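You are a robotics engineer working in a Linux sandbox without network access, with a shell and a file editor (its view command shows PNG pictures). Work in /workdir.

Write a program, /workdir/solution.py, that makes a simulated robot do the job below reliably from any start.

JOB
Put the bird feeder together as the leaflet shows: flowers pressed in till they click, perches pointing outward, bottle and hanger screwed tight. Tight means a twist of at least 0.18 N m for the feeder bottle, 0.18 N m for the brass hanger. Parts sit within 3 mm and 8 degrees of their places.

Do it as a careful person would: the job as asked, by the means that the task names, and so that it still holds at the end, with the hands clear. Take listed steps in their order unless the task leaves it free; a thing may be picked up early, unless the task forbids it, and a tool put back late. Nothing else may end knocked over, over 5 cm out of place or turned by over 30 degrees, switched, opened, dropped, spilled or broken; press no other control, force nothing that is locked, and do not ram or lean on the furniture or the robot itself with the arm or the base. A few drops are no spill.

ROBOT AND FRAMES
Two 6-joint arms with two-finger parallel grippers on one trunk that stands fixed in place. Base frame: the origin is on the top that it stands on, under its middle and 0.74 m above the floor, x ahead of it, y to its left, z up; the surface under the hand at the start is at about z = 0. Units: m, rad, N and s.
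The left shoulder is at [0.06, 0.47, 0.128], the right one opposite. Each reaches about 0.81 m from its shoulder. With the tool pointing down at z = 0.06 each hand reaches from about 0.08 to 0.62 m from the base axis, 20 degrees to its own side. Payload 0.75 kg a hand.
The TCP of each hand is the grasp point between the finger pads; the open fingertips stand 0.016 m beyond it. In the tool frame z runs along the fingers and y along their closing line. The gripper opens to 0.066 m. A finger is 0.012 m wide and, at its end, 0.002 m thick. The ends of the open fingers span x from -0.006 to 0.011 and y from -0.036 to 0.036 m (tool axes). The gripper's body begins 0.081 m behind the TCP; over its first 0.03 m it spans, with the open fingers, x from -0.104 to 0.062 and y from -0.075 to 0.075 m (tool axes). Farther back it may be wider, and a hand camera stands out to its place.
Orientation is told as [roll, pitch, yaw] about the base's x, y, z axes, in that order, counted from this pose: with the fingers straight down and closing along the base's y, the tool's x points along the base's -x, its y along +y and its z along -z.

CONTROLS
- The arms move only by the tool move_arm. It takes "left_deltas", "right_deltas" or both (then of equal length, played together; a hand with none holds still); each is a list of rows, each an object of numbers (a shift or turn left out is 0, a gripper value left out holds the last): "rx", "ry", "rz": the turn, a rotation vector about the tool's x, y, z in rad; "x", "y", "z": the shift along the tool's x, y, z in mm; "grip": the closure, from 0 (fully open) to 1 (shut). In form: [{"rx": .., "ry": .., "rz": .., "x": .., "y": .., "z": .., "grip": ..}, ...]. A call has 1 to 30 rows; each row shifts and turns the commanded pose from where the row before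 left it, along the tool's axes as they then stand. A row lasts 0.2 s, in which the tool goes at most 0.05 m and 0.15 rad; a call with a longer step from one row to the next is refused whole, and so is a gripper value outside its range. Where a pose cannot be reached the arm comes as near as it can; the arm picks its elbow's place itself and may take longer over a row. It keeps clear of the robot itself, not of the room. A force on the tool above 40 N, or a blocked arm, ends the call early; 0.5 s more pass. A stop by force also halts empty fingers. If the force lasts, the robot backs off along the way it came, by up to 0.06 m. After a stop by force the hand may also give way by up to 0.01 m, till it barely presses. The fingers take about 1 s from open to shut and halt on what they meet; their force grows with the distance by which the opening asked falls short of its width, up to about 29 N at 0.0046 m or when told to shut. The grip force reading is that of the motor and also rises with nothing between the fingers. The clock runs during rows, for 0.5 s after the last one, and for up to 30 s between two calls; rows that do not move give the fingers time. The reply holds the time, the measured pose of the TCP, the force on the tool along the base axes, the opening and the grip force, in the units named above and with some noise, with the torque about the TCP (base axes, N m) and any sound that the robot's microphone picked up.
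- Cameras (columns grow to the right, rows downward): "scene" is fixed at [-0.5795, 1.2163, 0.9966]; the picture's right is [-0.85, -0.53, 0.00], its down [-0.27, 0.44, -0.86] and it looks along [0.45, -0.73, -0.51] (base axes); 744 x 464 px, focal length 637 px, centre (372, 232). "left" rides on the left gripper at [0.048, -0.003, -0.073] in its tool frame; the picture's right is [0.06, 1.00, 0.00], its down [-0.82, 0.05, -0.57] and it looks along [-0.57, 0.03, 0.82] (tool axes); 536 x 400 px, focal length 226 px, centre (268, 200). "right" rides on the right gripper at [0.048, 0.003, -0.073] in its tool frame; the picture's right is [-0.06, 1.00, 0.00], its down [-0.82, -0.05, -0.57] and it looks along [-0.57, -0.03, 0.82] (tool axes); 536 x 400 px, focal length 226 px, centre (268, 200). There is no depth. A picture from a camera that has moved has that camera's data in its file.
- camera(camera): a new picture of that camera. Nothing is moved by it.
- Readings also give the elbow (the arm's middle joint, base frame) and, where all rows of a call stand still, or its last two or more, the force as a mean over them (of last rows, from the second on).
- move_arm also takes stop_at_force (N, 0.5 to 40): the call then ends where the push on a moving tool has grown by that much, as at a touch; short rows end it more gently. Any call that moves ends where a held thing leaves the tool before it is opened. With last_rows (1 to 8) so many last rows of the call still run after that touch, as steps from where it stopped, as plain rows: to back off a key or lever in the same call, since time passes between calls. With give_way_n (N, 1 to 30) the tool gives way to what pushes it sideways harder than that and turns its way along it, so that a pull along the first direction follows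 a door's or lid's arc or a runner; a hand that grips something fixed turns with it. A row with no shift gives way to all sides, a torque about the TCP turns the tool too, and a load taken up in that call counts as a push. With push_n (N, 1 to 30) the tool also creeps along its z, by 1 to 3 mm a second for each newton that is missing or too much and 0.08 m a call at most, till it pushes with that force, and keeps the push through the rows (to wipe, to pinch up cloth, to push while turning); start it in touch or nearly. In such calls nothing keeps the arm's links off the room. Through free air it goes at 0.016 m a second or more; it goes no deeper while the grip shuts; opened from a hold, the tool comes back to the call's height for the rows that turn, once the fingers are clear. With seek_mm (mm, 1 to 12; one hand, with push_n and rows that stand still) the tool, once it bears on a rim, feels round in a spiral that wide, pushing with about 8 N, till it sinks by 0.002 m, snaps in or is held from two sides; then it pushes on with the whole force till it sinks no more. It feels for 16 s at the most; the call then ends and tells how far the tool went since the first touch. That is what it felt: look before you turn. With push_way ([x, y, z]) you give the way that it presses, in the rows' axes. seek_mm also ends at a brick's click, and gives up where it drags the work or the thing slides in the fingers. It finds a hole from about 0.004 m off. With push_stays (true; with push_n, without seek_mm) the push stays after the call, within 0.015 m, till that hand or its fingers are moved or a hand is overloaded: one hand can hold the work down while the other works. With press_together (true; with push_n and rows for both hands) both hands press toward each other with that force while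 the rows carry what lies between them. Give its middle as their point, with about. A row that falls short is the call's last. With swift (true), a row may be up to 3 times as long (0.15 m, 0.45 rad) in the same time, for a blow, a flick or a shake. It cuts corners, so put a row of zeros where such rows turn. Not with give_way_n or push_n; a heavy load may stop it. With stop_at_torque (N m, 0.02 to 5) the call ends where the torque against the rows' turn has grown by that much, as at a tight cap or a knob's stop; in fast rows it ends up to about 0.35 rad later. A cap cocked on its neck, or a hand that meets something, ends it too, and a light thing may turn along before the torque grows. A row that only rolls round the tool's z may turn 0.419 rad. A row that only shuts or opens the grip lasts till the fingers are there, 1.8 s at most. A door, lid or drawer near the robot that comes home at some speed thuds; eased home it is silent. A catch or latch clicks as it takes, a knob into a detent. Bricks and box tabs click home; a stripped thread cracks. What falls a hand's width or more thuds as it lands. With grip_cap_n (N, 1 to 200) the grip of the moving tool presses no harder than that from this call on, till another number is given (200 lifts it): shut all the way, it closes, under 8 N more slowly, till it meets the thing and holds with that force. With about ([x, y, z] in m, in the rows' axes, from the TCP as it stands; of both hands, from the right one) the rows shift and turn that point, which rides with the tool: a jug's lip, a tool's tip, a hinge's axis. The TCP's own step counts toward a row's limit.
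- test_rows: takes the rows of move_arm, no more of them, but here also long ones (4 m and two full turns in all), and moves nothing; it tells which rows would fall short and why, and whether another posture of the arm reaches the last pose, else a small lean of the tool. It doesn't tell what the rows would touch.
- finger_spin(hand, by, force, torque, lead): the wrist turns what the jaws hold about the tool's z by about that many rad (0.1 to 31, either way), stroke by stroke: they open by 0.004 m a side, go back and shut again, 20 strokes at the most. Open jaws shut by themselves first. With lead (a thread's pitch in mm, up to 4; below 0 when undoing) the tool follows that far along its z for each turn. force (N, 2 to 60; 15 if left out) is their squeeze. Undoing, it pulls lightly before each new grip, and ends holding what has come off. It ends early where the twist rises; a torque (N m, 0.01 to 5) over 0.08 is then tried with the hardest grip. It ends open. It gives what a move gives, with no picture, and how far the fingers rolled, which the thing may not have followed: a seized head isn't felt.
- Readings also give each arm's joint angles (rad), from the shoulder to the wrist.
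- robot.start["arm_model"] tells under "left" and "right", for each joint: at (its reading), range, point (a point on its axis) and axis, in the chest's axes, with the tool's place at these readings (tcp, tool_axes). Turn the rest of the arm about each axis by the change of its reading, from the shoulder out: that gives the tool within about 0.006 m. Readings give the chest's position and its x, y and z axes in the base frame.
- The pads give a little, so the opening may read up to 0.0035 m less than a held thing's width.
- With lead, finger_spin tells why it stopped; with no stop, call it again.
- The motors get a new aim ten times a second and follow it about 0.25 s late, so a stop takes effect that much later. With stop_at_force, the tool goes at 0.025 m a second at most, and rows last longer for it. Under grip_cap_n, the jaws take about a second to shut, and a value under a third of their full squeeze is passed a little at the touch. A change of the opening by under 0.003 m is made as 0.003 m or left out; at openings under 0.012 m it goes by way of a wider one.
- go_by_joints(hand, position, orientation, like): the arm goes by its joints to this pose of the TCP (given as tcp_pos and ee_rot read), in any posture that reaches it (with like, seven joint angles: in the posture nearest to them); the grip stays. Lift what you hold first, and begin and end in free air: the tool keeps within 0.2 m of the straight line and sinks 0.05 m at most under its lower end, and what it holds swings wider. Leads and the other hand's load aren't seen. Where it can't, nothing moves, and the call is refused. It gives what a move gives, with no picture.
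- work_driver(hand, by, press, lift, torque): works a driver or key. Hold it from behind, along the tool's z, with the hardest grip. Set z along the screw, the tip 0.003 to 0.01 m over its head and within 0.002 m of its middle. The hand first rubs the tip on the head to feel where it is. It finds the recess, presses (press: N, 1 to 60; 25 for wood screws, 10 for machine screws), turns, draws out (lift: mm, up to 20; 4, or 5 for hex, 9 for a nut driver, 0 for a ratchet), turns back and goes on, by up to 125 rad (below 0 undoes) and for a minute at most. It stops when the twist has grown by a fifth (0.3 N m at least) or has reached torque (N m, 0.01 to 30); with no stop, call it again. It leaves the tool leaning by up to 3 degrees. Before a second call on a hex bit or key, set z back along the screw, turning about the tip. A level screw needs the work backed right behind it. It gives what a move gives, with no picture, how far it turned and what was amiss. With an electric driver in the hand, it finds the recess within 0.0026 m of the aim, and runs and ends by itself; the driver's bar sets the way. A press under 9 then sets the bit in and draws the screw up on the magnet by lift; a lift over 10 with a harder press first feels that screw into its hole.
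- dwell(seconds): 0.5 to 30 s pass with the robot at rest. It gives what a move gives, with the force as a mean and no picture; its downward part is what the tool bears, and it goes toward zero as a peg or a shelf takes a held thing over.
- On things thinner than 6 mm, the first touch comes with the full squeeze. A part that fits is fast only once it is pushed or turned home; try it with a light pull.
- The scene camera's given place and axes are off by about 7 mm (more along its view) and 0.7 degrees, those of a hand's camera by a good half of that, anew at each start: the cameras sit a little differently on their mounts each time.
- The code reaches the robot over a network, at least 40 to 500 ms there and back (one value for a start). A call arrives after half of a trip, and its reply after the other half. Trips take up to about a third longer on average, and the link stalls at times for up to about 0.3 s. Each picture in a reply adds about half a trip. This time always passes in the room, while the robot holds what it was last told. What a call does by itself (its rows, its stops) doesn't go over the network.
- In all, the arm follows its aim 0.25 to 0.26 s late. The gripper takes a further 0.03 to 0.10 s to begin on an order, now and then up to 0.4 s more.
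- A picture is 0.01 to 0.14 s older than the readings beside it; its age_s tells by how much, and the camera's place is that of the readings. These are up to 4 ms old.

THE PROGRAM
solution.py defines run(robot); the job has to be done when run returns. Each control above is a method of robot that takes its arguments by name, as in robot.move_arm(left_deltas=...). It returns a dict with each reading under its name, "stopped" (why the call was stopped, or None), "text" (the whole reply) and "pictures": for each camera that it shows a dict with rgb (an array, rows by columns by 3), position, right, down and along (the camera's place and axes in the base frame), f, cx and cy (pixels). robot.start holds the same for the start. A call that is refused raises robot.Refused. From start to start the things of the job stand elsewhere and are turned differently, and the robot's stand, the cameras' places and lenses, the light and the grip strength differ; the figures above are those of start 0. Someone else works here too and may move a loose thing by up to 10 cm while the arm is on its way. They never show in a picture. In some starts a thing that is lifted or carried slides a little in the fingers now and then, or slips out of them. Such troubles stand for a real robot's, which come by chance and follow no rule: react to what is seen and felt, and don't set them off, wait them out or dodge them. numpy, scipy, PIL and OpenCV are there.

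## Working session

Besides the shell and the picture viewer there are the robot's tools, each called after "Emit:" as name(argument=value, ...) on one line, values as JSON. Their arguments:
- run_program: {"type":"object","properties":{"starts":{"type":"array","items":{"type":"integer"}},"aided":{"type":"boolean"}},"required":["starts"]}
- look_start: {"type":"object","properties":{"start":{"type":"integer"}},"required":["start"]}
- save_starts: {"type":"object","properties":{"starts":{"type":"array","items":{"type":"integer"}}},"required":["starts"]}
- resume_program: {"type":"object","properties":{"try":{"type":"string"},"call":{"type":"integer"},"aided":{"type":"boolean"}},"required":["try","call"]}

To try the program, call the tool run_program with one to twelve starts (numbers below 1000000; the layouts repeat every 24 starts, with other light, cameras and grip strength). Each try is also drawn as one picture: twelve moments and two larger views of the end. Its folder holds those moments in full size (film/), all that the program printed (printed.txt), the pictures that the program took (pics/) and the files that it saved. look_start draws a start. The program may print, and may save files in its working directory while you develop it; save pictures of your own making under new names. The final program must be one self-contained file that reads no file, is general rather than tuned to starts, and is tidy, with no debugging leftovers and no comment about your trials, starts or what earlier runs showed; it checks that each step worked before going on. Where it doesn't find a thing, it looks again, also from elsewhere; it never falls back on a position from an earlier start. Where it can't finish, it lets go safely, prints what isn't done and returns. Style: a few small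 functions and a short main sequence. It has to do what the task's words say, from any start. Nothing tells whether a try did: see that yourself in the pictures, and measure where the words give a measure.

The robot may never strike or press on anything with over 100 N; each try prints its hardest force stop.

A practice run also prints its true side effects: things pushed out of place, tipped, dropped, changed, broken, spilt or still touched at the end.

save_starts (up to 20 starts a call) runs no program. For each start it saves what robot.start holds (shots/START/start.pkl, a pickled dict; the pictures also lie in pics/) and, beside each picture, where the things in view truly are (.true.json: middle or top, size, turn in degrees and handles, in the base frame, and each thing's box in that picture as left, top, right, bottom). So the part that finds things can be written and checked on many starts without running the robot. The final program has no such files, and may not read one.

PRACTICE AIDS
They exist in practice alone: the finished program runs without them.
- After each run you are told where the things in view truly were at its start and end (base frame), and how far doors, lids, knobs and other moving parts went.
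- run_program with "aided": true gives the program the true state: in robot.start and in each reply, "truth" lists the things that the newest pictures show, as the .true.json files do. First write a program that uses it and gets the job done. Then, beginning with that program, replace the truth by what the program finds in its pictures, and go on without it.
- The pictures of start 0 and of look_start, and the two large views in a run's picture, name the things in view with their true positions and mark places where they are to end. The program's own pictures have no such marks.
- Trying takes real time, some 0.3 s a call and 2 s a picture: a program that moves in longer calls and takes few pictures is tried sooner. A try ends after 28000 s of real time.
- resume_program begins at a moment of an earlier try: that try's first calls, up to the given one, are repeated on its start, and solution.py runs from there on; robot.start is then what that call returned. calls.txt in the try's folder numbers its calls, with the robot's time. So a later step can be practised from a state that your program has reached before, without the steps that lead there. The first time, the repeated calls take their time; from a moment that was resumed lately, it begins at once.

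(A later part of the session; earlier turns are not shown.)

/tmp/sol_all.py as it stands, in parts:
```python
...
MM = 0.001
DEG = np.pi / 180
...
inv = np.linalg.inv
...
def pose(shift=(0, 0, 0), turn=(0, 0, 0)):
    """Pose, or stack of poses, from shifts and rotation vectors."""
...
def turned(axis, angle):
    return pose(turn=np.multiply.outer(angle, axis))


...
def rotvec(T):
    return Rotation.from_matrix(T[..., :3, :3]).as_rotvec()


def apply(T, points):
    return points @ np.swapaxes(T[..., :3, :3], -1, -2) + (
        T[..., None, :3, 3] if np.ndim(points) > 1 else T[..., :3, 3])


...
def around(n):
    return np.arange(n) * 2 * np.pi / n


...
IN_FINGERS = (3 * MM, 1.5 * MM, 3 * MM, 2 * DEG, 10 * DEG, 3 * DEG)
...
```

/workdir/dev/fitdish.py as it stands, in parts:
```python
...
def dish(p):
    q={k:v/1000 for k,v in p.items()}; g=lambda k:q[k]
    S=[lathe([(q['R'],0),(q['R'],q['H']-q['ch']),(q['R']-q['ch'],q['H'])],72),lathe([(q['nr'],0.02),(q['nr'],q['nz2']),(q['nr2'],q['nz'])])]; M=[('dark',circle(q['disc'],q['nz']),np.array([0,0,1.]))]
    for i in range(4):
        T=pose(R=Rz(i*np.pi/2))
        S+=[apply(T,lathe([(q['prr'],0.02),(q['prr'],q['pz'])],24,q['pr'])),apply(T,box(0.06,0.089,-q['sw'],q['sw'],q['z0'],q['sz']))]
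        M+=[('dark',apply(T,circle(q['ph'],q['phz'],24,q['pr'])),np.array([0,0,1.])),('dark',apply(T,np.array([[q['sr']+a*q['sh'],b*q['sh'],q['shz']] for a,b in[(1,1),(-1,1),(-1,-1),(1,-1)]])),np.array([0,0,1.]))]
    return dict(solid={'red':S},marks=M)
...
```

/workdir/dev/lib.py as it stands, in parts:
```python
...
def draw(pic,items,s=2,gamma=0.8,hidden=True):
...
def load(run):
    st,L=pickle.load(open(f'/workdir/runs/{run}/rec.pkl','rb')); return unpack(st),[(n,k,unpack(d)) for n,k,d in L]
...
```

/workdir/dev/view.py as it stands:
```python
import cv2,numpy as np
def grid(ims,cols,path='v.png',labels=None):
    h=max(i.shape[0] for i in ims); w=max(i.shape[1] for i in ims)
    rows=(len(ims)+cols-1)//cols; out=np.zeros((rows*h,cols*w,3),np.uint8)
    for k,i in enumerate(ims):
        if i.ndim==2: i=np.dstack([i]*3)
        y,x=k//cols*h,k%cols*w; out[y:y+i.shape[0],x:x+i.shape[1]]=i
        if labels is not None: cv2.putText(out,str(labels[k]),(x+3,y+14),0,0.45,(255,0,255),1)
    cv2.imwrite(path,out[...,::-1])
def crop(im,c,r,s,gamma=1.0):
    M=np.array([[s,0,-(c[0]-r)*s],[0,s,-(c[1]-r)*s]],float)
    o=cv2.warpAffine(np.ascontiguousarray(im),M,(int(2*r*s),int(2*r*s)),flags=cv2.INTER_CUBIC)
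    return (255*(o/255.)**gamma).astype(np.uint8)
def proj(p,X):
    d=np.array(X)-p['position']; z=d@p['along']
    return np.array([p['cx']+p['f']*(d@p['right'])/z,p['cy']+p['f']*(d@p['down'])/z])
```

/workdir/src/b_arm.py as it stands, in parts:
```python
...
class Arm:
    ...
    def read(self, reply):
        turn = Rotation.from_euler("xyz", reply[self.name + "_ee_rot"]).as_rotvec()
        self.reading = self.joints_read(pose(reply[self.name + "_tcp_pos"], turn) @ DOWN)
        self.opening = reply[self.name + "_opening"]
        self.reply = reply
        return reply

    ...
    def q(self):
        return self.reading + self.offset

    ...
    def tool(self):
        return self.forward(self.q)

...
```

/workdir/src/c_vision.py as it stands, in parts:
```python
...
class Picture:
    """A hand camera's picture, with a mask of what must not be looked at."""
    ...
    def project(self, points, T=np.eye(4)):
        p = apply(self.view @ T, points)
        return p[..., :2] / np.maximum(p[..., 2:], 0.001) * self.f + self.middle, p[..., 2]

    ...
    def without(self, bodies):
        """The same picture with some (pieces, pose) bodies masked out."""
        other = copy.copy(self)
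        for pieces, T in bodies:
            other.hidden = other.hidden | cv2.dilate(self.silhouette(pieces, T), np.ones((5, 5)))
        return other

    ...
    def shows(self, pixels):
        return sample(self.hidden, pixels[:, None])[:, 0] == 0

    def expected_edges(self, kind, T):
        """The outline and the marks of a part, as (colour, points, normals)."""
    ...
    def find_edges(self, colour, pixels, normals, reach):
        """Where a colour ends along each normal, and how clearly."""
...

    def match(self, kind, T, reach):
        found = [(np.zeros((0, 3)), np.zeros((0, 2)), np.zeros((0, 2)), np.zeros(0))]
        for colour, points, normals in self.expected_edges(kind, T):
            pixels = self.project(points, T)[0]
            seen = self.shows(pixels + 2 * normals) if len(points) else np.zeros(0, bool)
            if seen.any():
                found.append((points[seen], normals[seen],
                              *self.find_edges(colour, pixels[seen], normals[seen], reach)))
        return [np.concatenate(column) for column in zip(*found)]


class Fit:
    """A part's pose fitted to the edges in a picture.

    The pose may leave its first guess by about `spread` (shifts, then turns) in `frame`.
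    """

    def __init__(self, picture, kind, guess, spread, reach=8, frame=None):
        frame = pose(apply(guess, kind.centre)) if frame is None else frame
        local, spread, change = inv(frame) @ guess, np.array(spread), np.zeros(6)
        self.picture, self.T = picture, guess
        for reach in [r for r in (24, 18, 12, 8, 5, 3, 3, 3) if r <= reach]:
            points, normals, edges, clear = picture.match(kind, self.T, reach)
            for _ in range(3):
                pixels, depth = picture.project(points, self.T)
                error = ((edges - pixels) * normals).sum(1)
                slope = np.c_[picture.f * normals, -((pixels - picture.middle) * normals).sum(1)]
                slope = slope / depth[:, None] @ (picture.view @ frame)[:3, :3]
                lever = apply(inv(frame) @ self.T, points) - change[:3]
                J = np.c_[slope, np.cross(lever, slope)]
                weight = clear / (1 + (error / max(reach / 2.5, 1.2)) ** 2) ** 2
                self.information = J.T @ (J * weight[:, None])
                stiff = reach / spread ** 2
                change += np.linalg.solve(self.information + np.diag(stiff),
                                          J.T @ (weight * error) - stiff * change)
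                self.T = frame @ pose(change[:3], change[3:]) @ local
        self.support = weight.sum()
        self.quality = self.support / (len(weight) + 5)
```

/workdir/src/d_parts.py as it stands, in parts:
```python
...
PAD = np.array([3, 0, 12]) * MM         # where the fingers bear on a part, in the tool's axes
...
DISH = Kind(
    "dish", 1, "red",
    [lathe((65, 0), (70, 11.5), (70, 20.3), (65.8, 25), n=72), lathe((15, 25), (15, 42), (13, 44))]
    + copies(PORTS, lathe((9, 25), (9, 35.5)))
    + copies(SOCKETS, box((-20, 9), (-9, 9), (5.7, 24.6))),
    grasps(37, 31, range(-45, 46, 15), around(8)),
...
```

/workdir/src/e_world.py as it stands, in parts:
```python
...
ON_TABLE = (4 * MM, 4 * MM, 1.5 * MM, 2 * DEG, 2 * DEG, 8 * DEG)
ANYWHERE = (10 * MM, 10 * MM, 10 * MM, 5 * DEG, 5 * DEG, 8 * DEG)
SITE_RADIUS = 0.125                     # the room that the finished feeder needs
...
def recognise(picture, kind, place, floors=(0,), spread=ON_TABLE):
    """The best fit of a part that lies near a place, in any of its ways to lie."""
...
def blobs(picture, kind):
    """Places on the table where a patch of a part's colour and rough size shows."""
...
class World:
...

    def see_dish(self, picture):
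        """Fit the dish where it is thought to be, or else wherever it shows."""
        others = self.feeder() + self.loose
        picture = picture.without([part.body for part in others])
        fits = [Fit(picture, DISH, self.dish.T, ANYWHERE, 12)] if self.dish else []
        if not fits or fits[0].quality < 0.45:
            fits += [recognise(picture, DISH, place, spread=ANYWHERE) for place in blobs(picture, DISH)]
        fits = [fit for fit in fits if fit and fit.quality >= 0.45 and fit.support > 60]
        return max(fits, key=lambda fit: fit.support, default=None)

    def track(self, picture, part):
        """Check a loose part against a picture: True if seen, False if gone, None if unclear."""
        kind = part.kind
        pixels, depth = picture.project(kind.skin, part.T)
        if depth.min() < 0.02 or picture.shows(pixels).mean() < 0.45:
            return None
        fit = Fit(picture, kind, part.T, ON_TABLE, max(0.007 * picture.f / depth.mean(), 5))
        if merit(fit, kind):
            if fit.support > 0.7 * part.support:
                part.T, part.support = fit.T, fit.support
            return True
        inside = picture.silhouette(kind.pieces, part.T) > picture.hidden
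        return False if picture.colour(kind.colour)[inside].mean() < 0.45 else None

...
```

```bash
cd /workdir && cat mk.sh dev/wrap.py dev/p5.py dev/show.py dev/lib.py; ls runs dev
```

```text
#!/bin/bash
# mk.sh [probe...]: solution.py = sources + development wrapper
cd /workdir; cat src/*.py dev/wrap.py "$@" > solution.py; python -m py_compile solution.py


# ================= development wrapper =================
import pickle as _pk, time as _time, traceback as _tb
np.set_printoptions(precision=2, suppress=True, linewidth=250)
_OUT = open('out.txt', 'w'); _LOG = []
def say(*a): print('#%d' % (len(_LOG) + _BASE[0]), *a, file=_OUT, flush=True)
class _Rec:
    def __init__(s, r): s._r = r; s.start = r.start; s.Refused = r.Refused; s.t = r.start['t']
    def __getattr__(s, n):
        f = getattr(s._r, n)
        def g(**k):
            try: d = f(**k)
            except s.Refused as e:
                _LOG.append((n, k, 'refused: %s' % e)); say('REFUSED', n, e); raise
            _LOG.append((n, k, d)); s.t = d.get('t', s.t)
            for l in d.get('text', '').split('\n'):
                if n != 'camera' and not l.startswith(('t:', 'left_', 'right_', 'chest', 'left joints', 'right joints')): say('   TEXT', n, l)
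            if d.get('stopped'): say('STOP', n, d['stopped'])
            return d
        return g
def _dump(robot):
    def pack(d):
        if not isinstance(d, dict) or not d.get('pictures'): return d
        return {**d, 'pictures': {k: {**p, 'rgb': cv2.imencode('.png', np.ascontiguousarray(p['rgb']))[1]} for k, p in d['pictures'].items()}}
    _pk.dump((pack(robot.start), [(n, k, pack(d)) for n, k, d in _LOG]), open('rec.pkl', 'wb')); _pk.dump((_BASE[0], _FITS), open('fits.pkl', 'wb'))
class _Pick(_pk.Pickler):
    def persistent_id(s, o):
        if isinstance(o, _Rec): return ('robot',)
        if isinstance(o, Kind): return ('g', o.name.upper())
        if isinstance(o, type) and globals().get(o.__name__) is o: return ('g', o.__name__)
def checkpoint(name, *state):
    _Pick(open('ck_%s.pkl' % name, 'wb')).dump((len(_LOG) + _BASE[0], state)); say('CHECKPOINT', name, len(_LOG) + _BASE[0])
_BASE = [0]
def restore(robot, path):
    u = _pk.Unpickler(open('/workdir/runs/' + path, 'rb')); u.persistent_load = lambda p: robot if p[0] == 'robot' else globals()[p[1]]
    _BASE[0], state = u.load(); return state
_FITS = []
_pi, _fi = Picture.__init__, Fit.__init__
def _pinit(s, *a): _pi(s, *a); s.number = len(_LOG) + _BASE[0]
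def _finit(s, picture, kind, *a, **k):
    _fi(s, picture, kind, *a, **k)
    if s.quality > .3: _FITS.append((picture.number, kind.name, np.float32(picture.view @ s.T), s.quality, s.support))
Picture.__init__, Fit.__init__ = _pinit, _finit
_run = globals().get('run')
def run(robot):
    r = _Rec(robot); t0 = _time.process_time()
    try: globals().get('probe', _run)(r)
    except Exception: say(_tb.format_exc()); print(_tb.format_exc()[-600:])
    finally:
        _dump(robot); print('calls', len(_LOG), 'pics', sum(c[0] == 'camera' for c in _LOG), 't', r.t, 'cpu', round(_time.process_time() - t0))
def side_view(w, arm, point, dist=0.10, lean=58):
    from scipy.spatial import cKDTree
    o = w.arms[arm is w.arms[0]]; e, wr, t = (o.base @ T for T in chain(o.q))
    tree = cKDTree(np.vstack([apply(t, hand_points(66)), np.linspace(e[:3,3], wr[:3,3], 20)])); d = point - arm.base[:3, 3]; c = []; rel = w.relief(10)
    for off in np.arange(-1.2, 1.21, .15):
        for dd in (dist, dist + .03, dist + .06):
            T = pose(point, (np.arctan2(d[1], d[0]) + off) * Z) @ turned(Y, -lean * DEG) @ DOWN @ pose(-dd * Z); far = T @ pose(-.1 * Z)
            gap = min(tree.query(apply(U, hand_points(66)))[0].min() for U in (T, far))
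            if min(arm.inverse(T)[1], arm.inverse(far)[1]) > .05 and gap > .03 and rel.arm_clearance(arm, arm.inverse(T)[0], hand_points(66)) > .01: c.append((dd - min(gap, .06) * .5, T, far))
    _, T, far = min(c, key=lambda x: x[0]); arm.grip(WIDEST); go(w, arm, far); arm.glide(T); return arm.picture()

def done(w, part, seat):
    w.loose.remove(part); w.fitted.append((part.kind, seat))
def probe(robot):
    w = World(robot); survey(w); checkpoint('survey', w)
    position_dish(w); checkpoint('dish', w)
    for n, (kind, f) in enumerate([(FLOWER, press_in)] * 4 + [(PERCH, plug_in)] * 4 + [(SEAL, lambda *a: slip_over(*a, 0.024))]):
        arm, seat = fetch(w, kind); part = arm.held.part; checkpoint('held%d' % n, w, arm, seat)
        f(w, arm, seat); done(w, part, seat); arm.picture(); checkpoint('done%d' % n, w)
    arm, seat = fetch(w, BOTTLE); checkpoint('bottle', w, arm, seat)
# show.py run calls... [r=radius] [c=x,y] [s=scale] [n=cols] [f=0]
from lib import *; from sol import *
a=[int(x) for x in sys.argv[2:] if '=' not in x]; o=dict(x.split('=') for x in sys.argv[2:] if '=' in x)
r=int(o.get('r',0)); c=eval(o.get('c','(268,185)')); s=float(o.get('s',1 if not r else 250/r)); ims=[]
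run=os.path.basename(glob.glob(f'/workdir/runs/{sys.argv[1]}*')[0])
st,L=pickle.load(open(f'/workdir/runs/{run}/rec.pkl','rb')); fp=f'/workdir/runs/{run}/fits.pkl'; base,F=pickle.load(open(fp,'rb')) if os.path.exists(fp) else (0,[])
cams=[i+1+base for i,x in enumerate(L) if x[0]=='camera']; a=[max(k for k in cams if k<=n) for n in a]
for n in a:
    _,k,d=L[n-1-base]; D=unpack(d)['pictures'][k['camera']]; im=D['rgb']
    p=Picture.__new__(Picture); p.f=D['f']; p.middle=np.array([D['cx'],D['cy']])-.5; p.view=p.eye=np.eye(4); p.size=im.shape[:2]
    im=crop(im,c,r,s,.75) if r else cv2.resize(im,None,fx=s,fy=s); off=np.array(c)-r if r else 0; done=[]
    for _,name,T,q,su in sorted([f for f in F if f[0]==n and o.get('f')!='0'],key=lambda f:-f[3]*f[4]):
        kind=getattr(S,name.upper()); ce=apply(T,kind.centre)
        if any(k2 is kind and norm(ce-c2)<kind.radius for k2,c2 in done): continue
        done.append((kind,ce))
        for col,P,N in p.expected_edges(kind,T.astype(float)):
            for u in (p.project(P,T)[0]-off)*s:
                if abs(u).max()<1e4: cv2.circle(im,(int(round(u[0])),int(round(u[1]))),1 if s>1.5 else 0,(0,255,255),-1)
    ims.append(im)
grid(ims,min(int(o.get('n',3)),len(ims)),'/workdir/v.png',a)
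import glob,pickle,sys,os,cv2,numpy as np,types
cv2.setNumThreads(1)
np.set_printoptions(precision=3,suppress=True,linewidth=220)
sys.path.insert(0,'/workdir/dev')
from view import grid,crop
def source(): return ''.join(open(f).read() for f in sorted(glob.glob('/workdir/src/*.py')))
S=types.ModuleType('sol'); sys.modules['sol']=S; open('/tmp/sol_all.py','w').write(source()); S.say=print; exec(compile(source(),'/tmp/sol_all.py','exec'),S.__dict__)
def draw(pic,items,s=2,gamma=0.8,hidden=True):
    im=cv2.resize((255*(pic.rgb/255.)**gamma).astype(np.uint8),None,fx=s,fy=s,interpolation=cv2.INTER_CUBIC)
    if hidden:
        cs=cv2.findContours(cv2.resize(pic.hidden,None,fx=s,fy=s,interpolation=cv2.INTER_NEAREST),cv2.RETR_LIST,cv2.CHAIN_APPROX_SIMPLE)[0]; cv2.drawContours(im,cs,-1,(255,0,255),1)
    for kind,T in items:
        for c,P,N in pic.expected_edges(kind,T):
            for u in (pic.project(P,T)[0]+.5)*s-.5:
                if abs(u).max()<1e4: cv2.circle(im,(int(round(u[0])),int(round(u[1]))),1 if s>1 else 0,(0,255,255) if c==kind.colour else (255,255,255),-1)
    return im
def unpack(d):
    if isinstance(d,dict) and d.get('pictures'):
        for p in d['pictures'].values():
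            if p['rgb'].ndim<3: p['rgb']=cv2.imdecode(p['rgb'],1)
    return d
def load(run):
    st,L=pickle.load(open(f'/workdir/runs/{run}/rec.pkl','rb')); return unpack(st),[(n,k,unpack(d)) for n,k,d in L]
class End(BaseException): pass
class Replay:
    class Refused(Exception): pass
    def __init__(s,run): s.start,s.L=load(run); s.i=0
    def __getattr__(s,n):
        def g(**k):
            if s.i>=len(s.L) or s.L[s.i][0]!=n: raise End(s.i)
            d=s.L[s.i][2]; s.i+=1
            if isinstance(d,str): raise s.Refused(d)
            return d
        return g
class Dry:
    """kinematic stand-in that returns the start pictures"""
    class Refused(Exception): pass
    def __init__(s,start):
        s.start=start; s.d=dict(start,stopped=None); s.T={h:S.pose(start[h+'_tcp_pos'],S.Rotation.from_euler('xyz',start[h+'_ee_rot']).as_rotvec())@S.DOWN for h in('left','right')}; s.n=0
    def out(s):
        for h,T in s.T.items(): s.d[h+'_tcp_pos']=T[:3,3].tolist(); s.d[h+'_ee_rot']=S.Rotation.from_matrix((T@S.DOWN)[:3,:3]).as_euler('xyz').tolist()
        return dict(s.d)
    def move_arm(s,**k):
        for h in s.T:
            for r in k.get(h+'_deltas',[]):
                t=np.array([r.get(a,0) for a in 'xyz'])/1000; v=[r.get('r'+a,0) for a in 'xyz']; assert np.linalg.norm(t)<=.05 and np.linalg.norm(v)<=.15,(t,v)
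                s.T[h]=s.T[h]@S.pose(t,v); s.n+=1
        return s.out()
    def go_by_joints(s,hand,position,orientation,like): s.T[hand]=S.pose(position,S.Rotation.from_euler('xyz',orientation).as_rotvec())@S.DOWN; return s.out()
    def camera(s,camera): return s.start
import json
def truth(s):
    th=[]
    for c in ['scene','left','right']:
        for t in json.load(open(f'/workdir/shots/{s%24}/pics/000_{c}.true.json'))['things']:
            if not any(t['name']==u['name'] and t['centre']==u['centre'] for u in th): th.append(t)
    return th
def pictures_of(run,n=None):
    r=Replay(run); w=S.World(r); P=[]
    for name,k,d in r.L:
        if isinstance(d,str): continue
        if name=='camera':
            a=w.arms[k['camera']=='right']; P.append(S.Picture(a,d['pictures'][a.name]))
            if len(P)==n: break
        else:
            for a in w.arms: a.read(d)
    return w,P
def prepared(s):
    w,P=pictures_of(f'008_start{s}',24); c,T,w.leaflet,w.holders=pickle.load(open(f'/tmp/cal{s}.pkl','rb')); w.dish=S.Part(S.DISH,T)
    for a,(o,m) in zip(w.arms,c): a.offset,a.mount=o,m
    for p in P: p.place()
    return w,P
dev:
cal.pkl
cu.py
evs.py
fing.py
fing2.py
fitdish.py
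fitparts.py
fr.py
kin.py
kin2.pkl
kin2.py
kin3.py
lib.py
p1.py
p2.py
p3.py
p4.py
p5.py
plantest.py
prep.py
probe_base.py
refit.py
show.py
view.py
vis0.py
wrap.py

runs:
002_start1
004_start0
005_start20
005_start4
006_start15
006_start20
006_start4
006_start9
007_start2
007_start26
007_start30
007_start6
008_start0
008_start11
008_start12
008_start13
008_start15
008_start20
008_start22
008_start3
008_start4
008_start5
008_start8
008_start9
009_start1
010_start1
010_start10
011_start0
012_start0
013_start0
014_start0
```

```bash
cd /workdir && cat runs/014_start0/out.txt | cut -c1-330 | sed -n 1,200p
```

```text
#56 CHECKPOINT survey 56
#56 site [230. -10.   0.] ['flower', 'flower', 'perch']
#65 pick flower left miss [-1.12  0.08 -0.19] q 0.6 open 0.0266 28.7
#68 held flower [0.6  0.68 0.27] [-0.08  3.73 -0.12] q 0.61 48 open 0.0266
#70 put [2.36 0.73 1.51] [-0.7, -1.1, 3.1]
#72 site [230. -10.   0.] ['flower', 'perch']
#83 pick flower left miss [ 0.74  0.96 -0.61] q 0.62 open 0.0263 29.2
#87 held flower [0.89 0.51 0.02] [0.08 1.54 0.05] q 0.66 51 open 0.0263
#89 put [ 1.83 -0.29  1.37] [1.6, -1.7, 6.1]
#91 site [230. -10.   0.] ['perch']
#103 pick perch right miss [ 2.11 -0.26  0.79] q 0.78 open 0.0148 29.1
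#107 held perch [-0.64 -0.51  1.85] [ 0.65 -2.04 -0.36] q 0.84 68 open 0.0148
#109 put [-1.38 -3.41 -2.05] [-0.1, 3.5, 0.4]
#111 site [230. -10.   0.] []
#125 pick dish right miss [ 1.26 -0.5  -0.49] q 0.88 open 0.0314 29.3
#129 held dish [-0.29 -0.4   0.32] [0.   0.19 0.07] q 0.74 371 open 0.0314
#131 put [-0.35 -1.64 -0.19] [-0.5, -6.0, -1.7]
#133 site [230. -10.   0.] []
#136 CHECKPOINT dish 136
#140 plan flower [322.7  303.37  13.07] 0 left tilts 15 15 3 [204.55  34.28  25.99]
#149 pick flower left miss [-0.97  0.19 -1.19] q 0.62 open 0.0263 28.9
#150 CHECKPOINT held0 150
#152 held flower [ 0.66  0.55 -0.82] [0.26 2.57 0.11] q 0.63 50 open 0.0263
#152 dish [-0.81 -0.78 -0.33] [ 0.07 -0.18 -0.18] 0.85 249
#161 lined [-0.28 -0.87 -0.17]
#162 lower 0.004 [ 1.99 -0.45 11.47] [1.5, -7.4, 8.3]
#163    TEXT move_arm the left tool went since the first touch: [-0.0036, 0.0013, -0.006]
#164 held flower [ 1.41 -0.06 -5.13] [0.4  2.24 0.04] q 0.58 47 open 0.0263
#164 over [-0.24 -3.58 10.19] [-0.33  0.42 -0.19]
#167 CHECKPOINT done0 167
#171 plan flower [326.19 127.41  13.18] 0 left tilts 15 15 2 [273.04  16.97  26.42]
#177 pick flower left miss [-1.25  0.49 -0.03] q 0.59 open 0.0263 28.8
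#178 CHECKPOINT held1 178
#180 held flower [ 0.26  0.61 -1.09] [0.31 0.82 0.63] q 0.63 51 open 0.0263
#180 dish [ 0.29 -0.08 -0.45] [-0.85 -0.45  0.03] 0.85 242
#187 lined [ 0.3  -0.14 -0.97]
#188 lower 0.004 [-0.19  0.73  6.93] [0.7, -3.3, 2.2]
#189    TEXT move_arm the left tool went since the first touch: [-0.0003, -0.003, -0.0055]
#189    TEXT move_arm heard: snap
#189    TEXT move_arm stopped in row 5 (left hand): it sank and bears again, or is held from two sides; the commanded pose is now the measured one
#189 STOP move_arm stopped in row 5 (left hand): it sank and bears again, or is held from two sides; the commanded pose is now the measured one
#190 held flower [ 1.22  0.11 -1.36] [ 0.13  7.62 -0.04] q 0.63 51 open 0.0263
#190 over [-1.09  0.45  2.96] [1.06 6.49 0.92]
#193 CHECKPOINT done1 193
#197 plan flower [260.38 151.39  13.3 ] 0 left tilts 0 0 0 [186.86 -33.76  26.07]
#204 pick flower left miss [ 1.34 -0.02 -0.81] q 0.62 open 0.0266 28.9
#205 CHECKPOINT held2 205
#207 held flower [ 1.21  0.43 -0.96] [-0.01  0.89  0.05] q 0.57 42 open 0.0266
#207 dish [ 0.01 -0.17 -0.36] [0.1  0.12 0.03] 0.71 166
#210 lined [-0.28 -0.21  1.01]
#211 lower 0.004 [-1.24 -0.59  6.9 ] [1.4, -4.7, 3.2]
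#212    TEXT move_arm the left tool went since the first touch: [-0.0009, -0.0042, -0.0071]
#212    TEXT move_arm heard: snap
#212    TEXT move_arm stopped in row 5 (left hand): it sank and bears again, or is held from two sides; the commanded pose is now the measured one
#212 STOP move_arm stopped in row 5 (left hand): it sank and bears again, or is held from two sides; the commanded pose is now the measured one
#213 held flower [-0.37  0.02 -2.29] [-0.2  -0.22 -0.  ] q 0.55 41 open 0.0263
#213 over [-2.04 -0.69  1.78] [-1.78  0.41 -2.85]
#216 CHECKPOINT done2 216
#220 plan flower [221.12  92.12   9.72] 57 right tilts 29 30 0 [256.09 -54.09  25.38]
#229 pick flower right miss [-0.63  1.63  0.35] q 0.57 open 0.0263 29.4
#230 CHECKPOINT held3 230
#232 held flower [ 0.47 -0.27 -0.03] [-0.1   0.34  0.01] q 0.58 49 open 0.0263
#232 dish [1.01 0.72 0.67] [0.1  0.14 0.24] 0.84 169
#238 lined [0.48 0.42 1.31]
#239 lower 0.004 [ 2.54 -2.81 11.59] [1.8, 16.5, 11.5]
#240    TEXT move_arm the right tool went since the first touch: [-0.0004, -0.0029, -0.0117]
#240    TEXT move_arm heard: snap
#240    TEXT move_arm stopped in row 5 (right hand): it sank and bears again, or is held from two sides; the commanded pose is now the measured one
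#240 STOP move_arm stopped in row 5 (right hand): it sank and bears again, or is held from two sides; the commanded pose is now the measured one
#241 held flower [ 1.   -0.15 -1.83] [-0.22 -0.18 -0.37] q 0.56 47 open 0.0263
#241 over [ 0.43 -0.57  2.12] [-2.19 -0.78  0.18]
#244 CHECKPOINT done3 244
#249 plan perch [  69.1  -259.1     8.21] 25 right tilts 25 0 0 [161.72 -54.95  11.83]
#258 pick perch right miss [-0.82  0.06 -0.2 ] q 0.61 open 0.0148 28.8
#259 CHECKPOINT held4 259
#261 held perch [-0.6  -0.02  1.48] [0.41 1.14 0.38] q 0.68 61 open 0.0148
#261 dish [-0.03  0.13  0.12] [-0.24  0.12 -0.26] 0.86 83
#265 lined [ 0.43 -0.42 -0.11]
#266 lower 0.006 [-0.78 -0.58 10.08] [0.6, 7.6, 4.0]
#267    TEXT move_arm the right tool went since the first touch: [0.0011, 0.0003, -0.0103]
#267    TEXT move_arm stopped in row 5 (right hand): it sank and bears again, or is held from two sides; the commanded pose is now the measured one
#267 STOP move_arm stopped in row 5 (right hand): it sank and bears again, or is held from two sides; the commanded pose is now the measured one
#268 held perch [-0.35 -0.09  0.14] [-0.4  -0.87 -0.03] q 0.67 60 open 0.0148
#268 over [-1.93 -0.38 -0.15] [-0.88 -0.36 -0.13]
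#271 CHECKPOINT done4 271
#275 plan perch [ 493.1  -358.56    7.87] 26 right tilts 26 0 0 [271.86 -80.27  11.35]
#283 pick perch right miss [-0.71 -1.09  0.9 ] q 0.74 open 0.0148 29.0
#284 CHECKPOINT held5 284
#286 held perch [-0.43 -0.4   1.06] [-0.4  -1.06  0.18] q 0.68 61 open 0.0148
#286 dish [-1.62  1.22  0.35] [-0.49 -0.59 -0.94] 0.79 78
#288 lined [-0.03 -0.61 -0.93]
#289 lower 0.006 [-0.57  0.98  9.58] [-0.9, -0.7, 0.8]
#290    TEXT move_arm the right tool went since the first touch: [-0.001, -0.0012, -0.0118]
#290    TEXT move_arm stopped in row 5 (right hand): it sank and bears again, or is held from two sides; the commanded pose is now the measured one
#290 STOP move_arm stopped in row 5 (right hand): it sank and bears again, or is held from two sides; the commanded pose is now the measured one
#291 held perch [-0.16 -0.12  0.12] [ 0.53 -0.44 -0.81] q 0.67 62 open 0.0148
#291 over [ 0.03  1.35 -2.44] [ 0.97 -0.05  0.84]
#294 CHECKPOINT done5 294
#298 plan perch [ 146.71 -166.53    8.1 ] 25 right tilts 25 1 1 [190.42  55.92  13.6 ]
#307 pick perch right miss [ 1.32 -0.57 -0.54] q 0.72 open 0.0148 29.3
#308 CHECKPOINT held6 308
#311 held perch [-1.89 -0.34  1.04] [-0.34 -0.7  -0.05] q 0.76 68 open 0.0148
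#311 dish [ 3.65 -1.23 -0.45] [0.28 0.14 3.23] 0.88 94
#313 lined [-0.01  0.33  0.26]
#314 lower 0.006 [ 1.2  -0.95  7.6 ] [0.3, 3.7, -1.3]
#315    TEXT move_arm the right tool went since the first touch: [0.0002, 0.0038, -0.0118]
#315    TEXT move_arm stopped in row 5 (right hand): it sank and bears again, or is held from two sides; the commanded pose is now the measured one
#315 STOP move_arm stopped in row 5 (right hand): it sank and bears again, or is held from two sides; the commanded pose is now the measured one
#316 held perch [ 0.15 -0.13 -0.57] [-0.77  3.31  0.39] q 0.67 57 open 0.0148
#316 over [ 2.83 -2.96 -4.52] [ 1.29  3.36 -0.37]
#319 CHECKPOINT done6 319
#323 plan perch [ 279.61 -468.59    8.09] 26 right tilts 11 15 0 [293.94  31.65  11.51]
#333 pick perch right miss [ 0.5   0.66 -0.43] q 0.76 open 0.0148 28.7
#334 CHECKPOINT held7 334
#337 held perch [ 0.09 -0.54  1.8 ] [-0.33 -1.   -0.29] q 0.59 48 open 0.0148
#337 Traceback (most recent call last):
  File "solution.py", line 1443, in run
    try: globals().get('probe', _run)(r)
         ~~~~~~~~~~~~~~~~~~~~~~~~~~~~^^^
  File "solution.py", line 1465, in probe
    f(w, arm, seat); done(w, part, seat); arm.picture(); checkpoint('done%d' % n, w)
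    ~^^^^^^^^^^^^^^
  File "solution.py", line 1293, in plug_in
    line_up(world, arm, seat, 0.017)
    ~~~~~~~^^^^^^^^^^^^^^^^^^^^^^^^^
  File "solution.py", line 1249, in line_up
    raise Setback("the dish is not where it was")
<run_path>.Setback: the dish is not where it was
```

```bash
cd /workdir && python dev/show.py 014 160 163 165 337 n=2 s=1.5; ls runs/014_start0 start0 start0/pics; cat runs/014_start0/printed.txt | tail -40
```

```text
runs/014_start0:
calls.txt
ck_dish.pkl
ck_done0.pkl
ck_done1.pkl
ck_done2.pkl
ck_done3.pkl
ck_done4.pkl
ck_done5.pkl
ck_done6.pkl
ck_held0.pkl
ck_held1.pkl
ck_held2.pkl
ck_held3.pkl
ck_held4.pkl
ck_held5.pkl
ck_held6.pkl
ck_held7.pkl
ck_survey.pkl
film
film.png
fits.pkl
out.txt
pics
printed.txt
rec.pkl
solution.py

start0:
pics

start0/pics:
000_left.json
000_left.png
000_right.json
000_right.png
000_scene.json
000_scene.png
Traceback (most recent call last):
  File "solution.py", line 1443, in run
    try: globals().get('probe', _run)(r)
         ~~~~~~~~~~~~~~~~~~~~~~~~~~~~^^^
  File "solution.py", line 1465, in probe
    f(w, arm, seat); done(w, part, seat); arm.picture(); checkpoint('done%d' % n, w)
    ~^^^^^^^^^^^^^^
  File "solution.py", line 1293, in plug_in
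    line_up(world, arm, seat, 0.017)
    ~~~~~~~^^^^^^^^^^^^^^^^^^^^^^^^^
  File "solution.py", line 1249, in line_up
    raise Setback("the dish is not where it was")
<run_path>.Setback: the dish is not where it was

calls 337 pics 75 t 726.2 cpu 63
```

View /workdir/v.png

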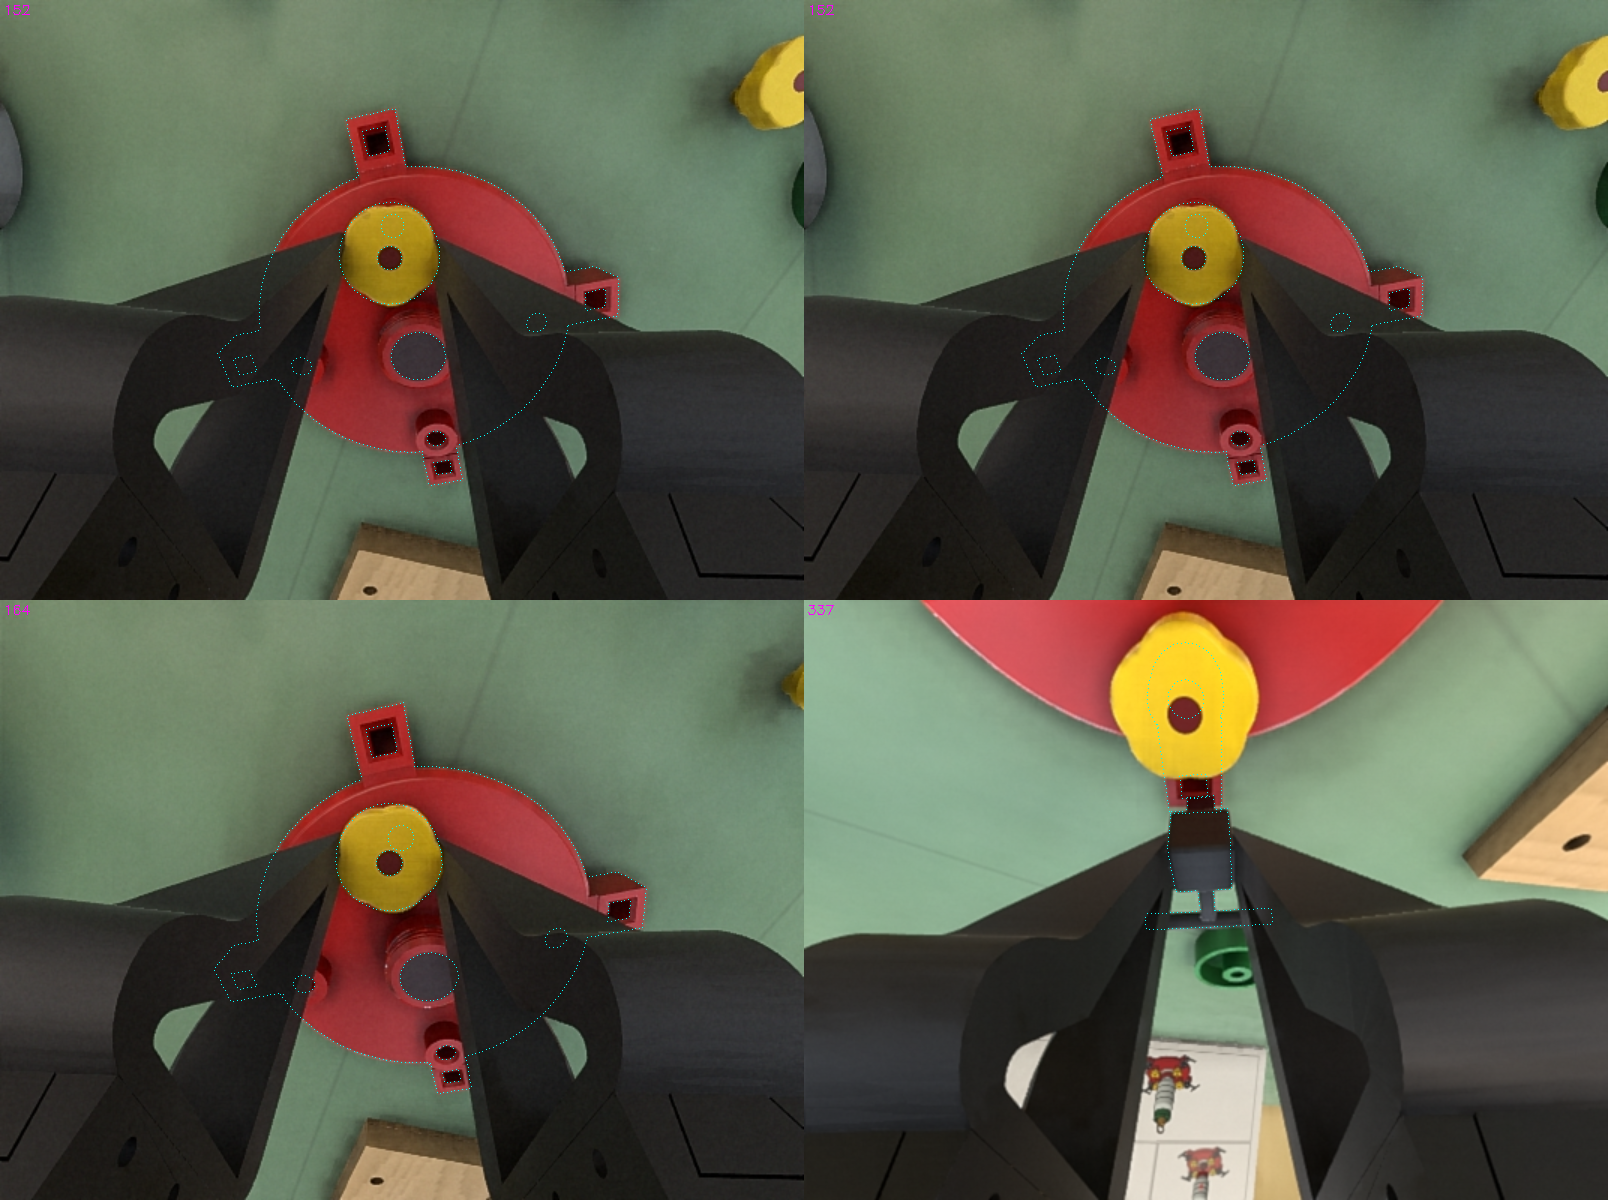

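View /workdir/start0/pics/000_scene.png

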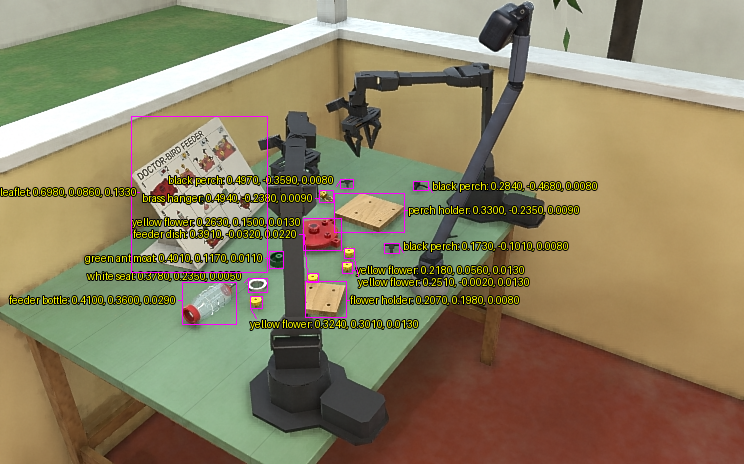

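```bash
cd /workdir && python - <<'E'
import re
p='src/c_vision.py'; s=open(p).read()
old=s[s.index('    def match(self, kind, T, reach):'):s.index('            for _ in range(3):\n                pixels, depth = picture.project(points, self.T)')]
new='''    def match(self, kind, T, reach):
        """Points on a part's edges, their normals, where they show and how clearly."""
        found = [(np.zeros((0, 3)), np.zeros((0, 2)), np.zeros((0, 2)), np.zeros(0))]
        for colour, points, normals in self.expected_edges(kind, T):
            pixels = self.project(points, T)[0]
            seen = self.shows(pixels + 2 * normals) if len(points) else np.zeros(0, bool)
            if seen.any():
                found.append((apply(T, points[seen]), normals[seen],
                              *self.find_edges(colour, pixels[seen], normals[seen], reach)))
        return found


class Fit:
    """A part's pose fitted to the edges in a picture.

    The pose may leave its first guess by about `spread` (shifts, then turns) in `frame`.
    `riders` are (kind, pose on the part) of other parts on top of it, lowest first.
    """

    def __init__(self, picture, kind, guess, spread, reach=8, frame=None, riders=()):
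        frame = pose(apply(guess, kind.centre)) if frame is None else frame
        local, spread, change = inv(frame) @ guess, np.array(spread), np.zeros(6)
        self.picture, self.T = picture, guess
        layers = []
        for rider, seat in riders[::-1]:
            layers.append((picture, rider, seat))
            picture = picture.without([(rider.pieces, guess @ seat)])
        layers.append((picture, kind, np.eye(4)))
        for reach in [r for r in (24, 18, 12, 8, 5, 3, 3, 3) if r <= reach]:
            found = [edges for layer, each, seat in layers
                     for edges in layer.match(each, self.T @ seat, reach)]
            points, normals, edges, clear = map(np.concatenate, zip(*found))
            points = apply(inv(self.T), points)
'''
s=s.replace(old,new); open(p,'w').write(s)

p='src/e_world.py'; s=open(p).read()
old=s[s.index('    def see_dish(self, picture):'):s.index('    def track(self')]
new='''    def see_dish(self, picture):
        """Fit the dish and what is on it where it is thought to be, or else wherever it shows."""
        def refined(T):
            level = pose(T[:3, 3] * (1, 1, 0), np.arctan2(T[1, 0], T[0, 0]) * Z)
            return Fit(picture, DISH, level, STANDING, 12, riders=self.fitted)

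        picture = picture.without([part.body for part in self.loose])
        fits = [refined(self.dish.T)] if self.dish else []
        if not fits or fits[0].quality < 0.5:
            rough = [recognise(picture, DISH, place, spread=ANYWHERE) for place in blobs(picture, DISH)]
            fits += [refined(fit.T @ quarter) if self.dish else fit
                     for fit in rough if fit for quarter in turned(Z, around(4))]
        fits = [fit for fit in fits if fit.quality >= 0.45 and fit.support > 60]
        return max(fits, key=lambda fit: fit.support, default=None)

'''
s=s.replace(old,new)
s=s.replace('ANYWHERE = (10','STANDING = (6 * MM, 6 * MM, 1 * MM, 0.5 * DEG, 0.5 * DEG, 8 * DEG)\nANYWHERE = (10')
open(p,'w').write(s)
E
cat > dev/t1.py <<'E'
from lib import *; from sol import *
import pickle
def ck(path, robot=None):
    u = pickle.Unpickler(open('/workdir/runs/'+path,'rb')); u.persistent_load=lambda p: robot if p[0]=='robot' else getattr(S,p[1]); return u.load()
if __name__=='__main__':
    st,L=load('014_start0'); ims=[]
    for name,n in (('held0',152),('held2',207),('held3',232),('held4',261),('held4',268),('held5',286),('held5',291),('held6',311),('held6',316),('held7',337)):
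        _,(w,arm,seat)=ck(f'014_start0/ck_{name}.pkl')
        w.fitted=w.fitted[1:] if False else w.fitted
        for i in range(n-1,0,-1):
            if L[i-1][0]!='camera': arm.read(L[i-1][2]); break
        p=Picture(arm,L[n-1][2]['pictures'][arm.name]); held=arm.held; kind=held.part.kind
        fit=Fit(p,kind,p.tool@held.T,IN_FINGERS,18,p.tool@pose(PAD)); held.part.T=fit.T
        f=w.see_dish(p)
        if f is None: print(n,None); continue
        m=inv(f.T@seat)@fit.T; d=inv(w.dish.T)@f.T
        print(n,round(f.quality,2),round(f.support),'dish',f.T[:3,3]*1000,rotvec(f.T)/DEG,'over',m[:3,3]*1000,rotvec(m)/DEG)
        ims.append(draw(p,[(DISH,f.T)]+[(k,f.T@T) for k,T in w.fitted],1,hidden=False))
    grid(ims[-6:],3,'/workdir/v.png')
E
cd dev && python t1.py
```

```text
152 0.85 248 dish [229.779  -7.994  -0.493] [  -0.178   -0.123 -150.297] over [ 2.569 -0.316 19.233] [-0.342  2.334  0.185]
207 0.7 204 dish [230.276  -9.274  -0.753] [  -0.243    0.214 -150.841] over [-2.216 -0.095 19.719] [-0.118  1.236  0.049]
232 0.58 175 dish [229.256 -12.632  -0.027] [  -0.237   -0.032 -148.168] over [ 1.957 -2.604 19.983] [ 0.126 -0.233 -0.383]
261 0.62 141 dish [229.387 -12.289   0.405] [   0.19     0.064 -147.831] over [ 0.01  -0.701 22.803] [-0.667  0.794 -0.306]
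268 0.45 85 dish [231.16  -12.526   0.683] [   0.385    0.01  -148.513] over [-1.469 -0.579  0.764] [-1.195 -0.124  0.491]
286 0.56 133 dish [231.527 -12.637   0.436] [  -0.161    0.269 -148.791] over [ 0.477 -1.677 21.653] [ 0.363 -0.913  0.711]
291 None
311 None
316 None
337 None
```

```bash
cd /workdir/dev && sed -i 's/w.fitted=w.fitted\[1:\] if False else w.fitted/w.fitted=w.fitted[1:]/' t1.py && python - <<'E'
s=open('t1.py').read()
s=s.replace("f=w.see_dish(p)","f=Fit(p.without([q.body for q in w.loose]),DISH,w.dish.T,STANDING,12,riders=w.fitted)")
open('t1.py','w').write(s)
E
python t1.py
```

```text
152 0.85 249 dish [229.774  -7.996  -0.501] [  -0.173   -0.137 -150.301] over [ 2.578 -0.312 19.25 ] [-0.346  2.345  0.19 ]
207 0.7 205 dish [230.24   -9.291  -0.708] [  -0.452    0.163 -150.838] over [-2.304 -0.093 19.53 ] [-0.12   1.077  0.046]
232 0.83 245 dish [229.182 -12.745  -0.171] [  -0.438   -0.149 -148.103] over [ 1.994 -2.545 20.097] [-0.047 -0.232 -0.447]
261 0.62 141 dish [229.415 -12.274   0.473] [   0.207    0.166 -147.876] over [ 0.023 -0.682 22.78 ] [-0.597  0.761 -0.261]
268 0.45 84 dish [231.223 -12.596   0.664] [   0.339    0.264 -148.818] over [-1.453 -0.294  0.806] [-1.004 -0.145  0.795]
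286 0.57 132 dish [231.442 -12.491   0.776] [  -0.189    0.571 -148.768] over [ 0.518 -1.687 21.627] [ 0.322 -1.135  0.69 ]
291 0.34 71 dish [228.394 -14.733   0.997] [  -0.198    0.975 -145.189] over [-0.84   0.067 -2.047] [ 0.115  0.491 -3.229]
311 0.49 66 dish [227.733 -13.338   0.338] [  -0.953    1.063 -152.759] over [ 0.321  1.843 24.99 ] [ 0.515 -0.78   3.806]
316 0.02 1 dish [232.001 -12.206   0.707] [  -0.944    1.057 -150.117] over [ 2.755  7.644 -3.805] [0.738 4.195 3.899]
337 0.42 82 dish [225.369 -14.203   1.581] [  -0.291    0.959 -147.826] over [ 5.785  2.161 17.481] [ 0.261 -0.678  2.445]
```

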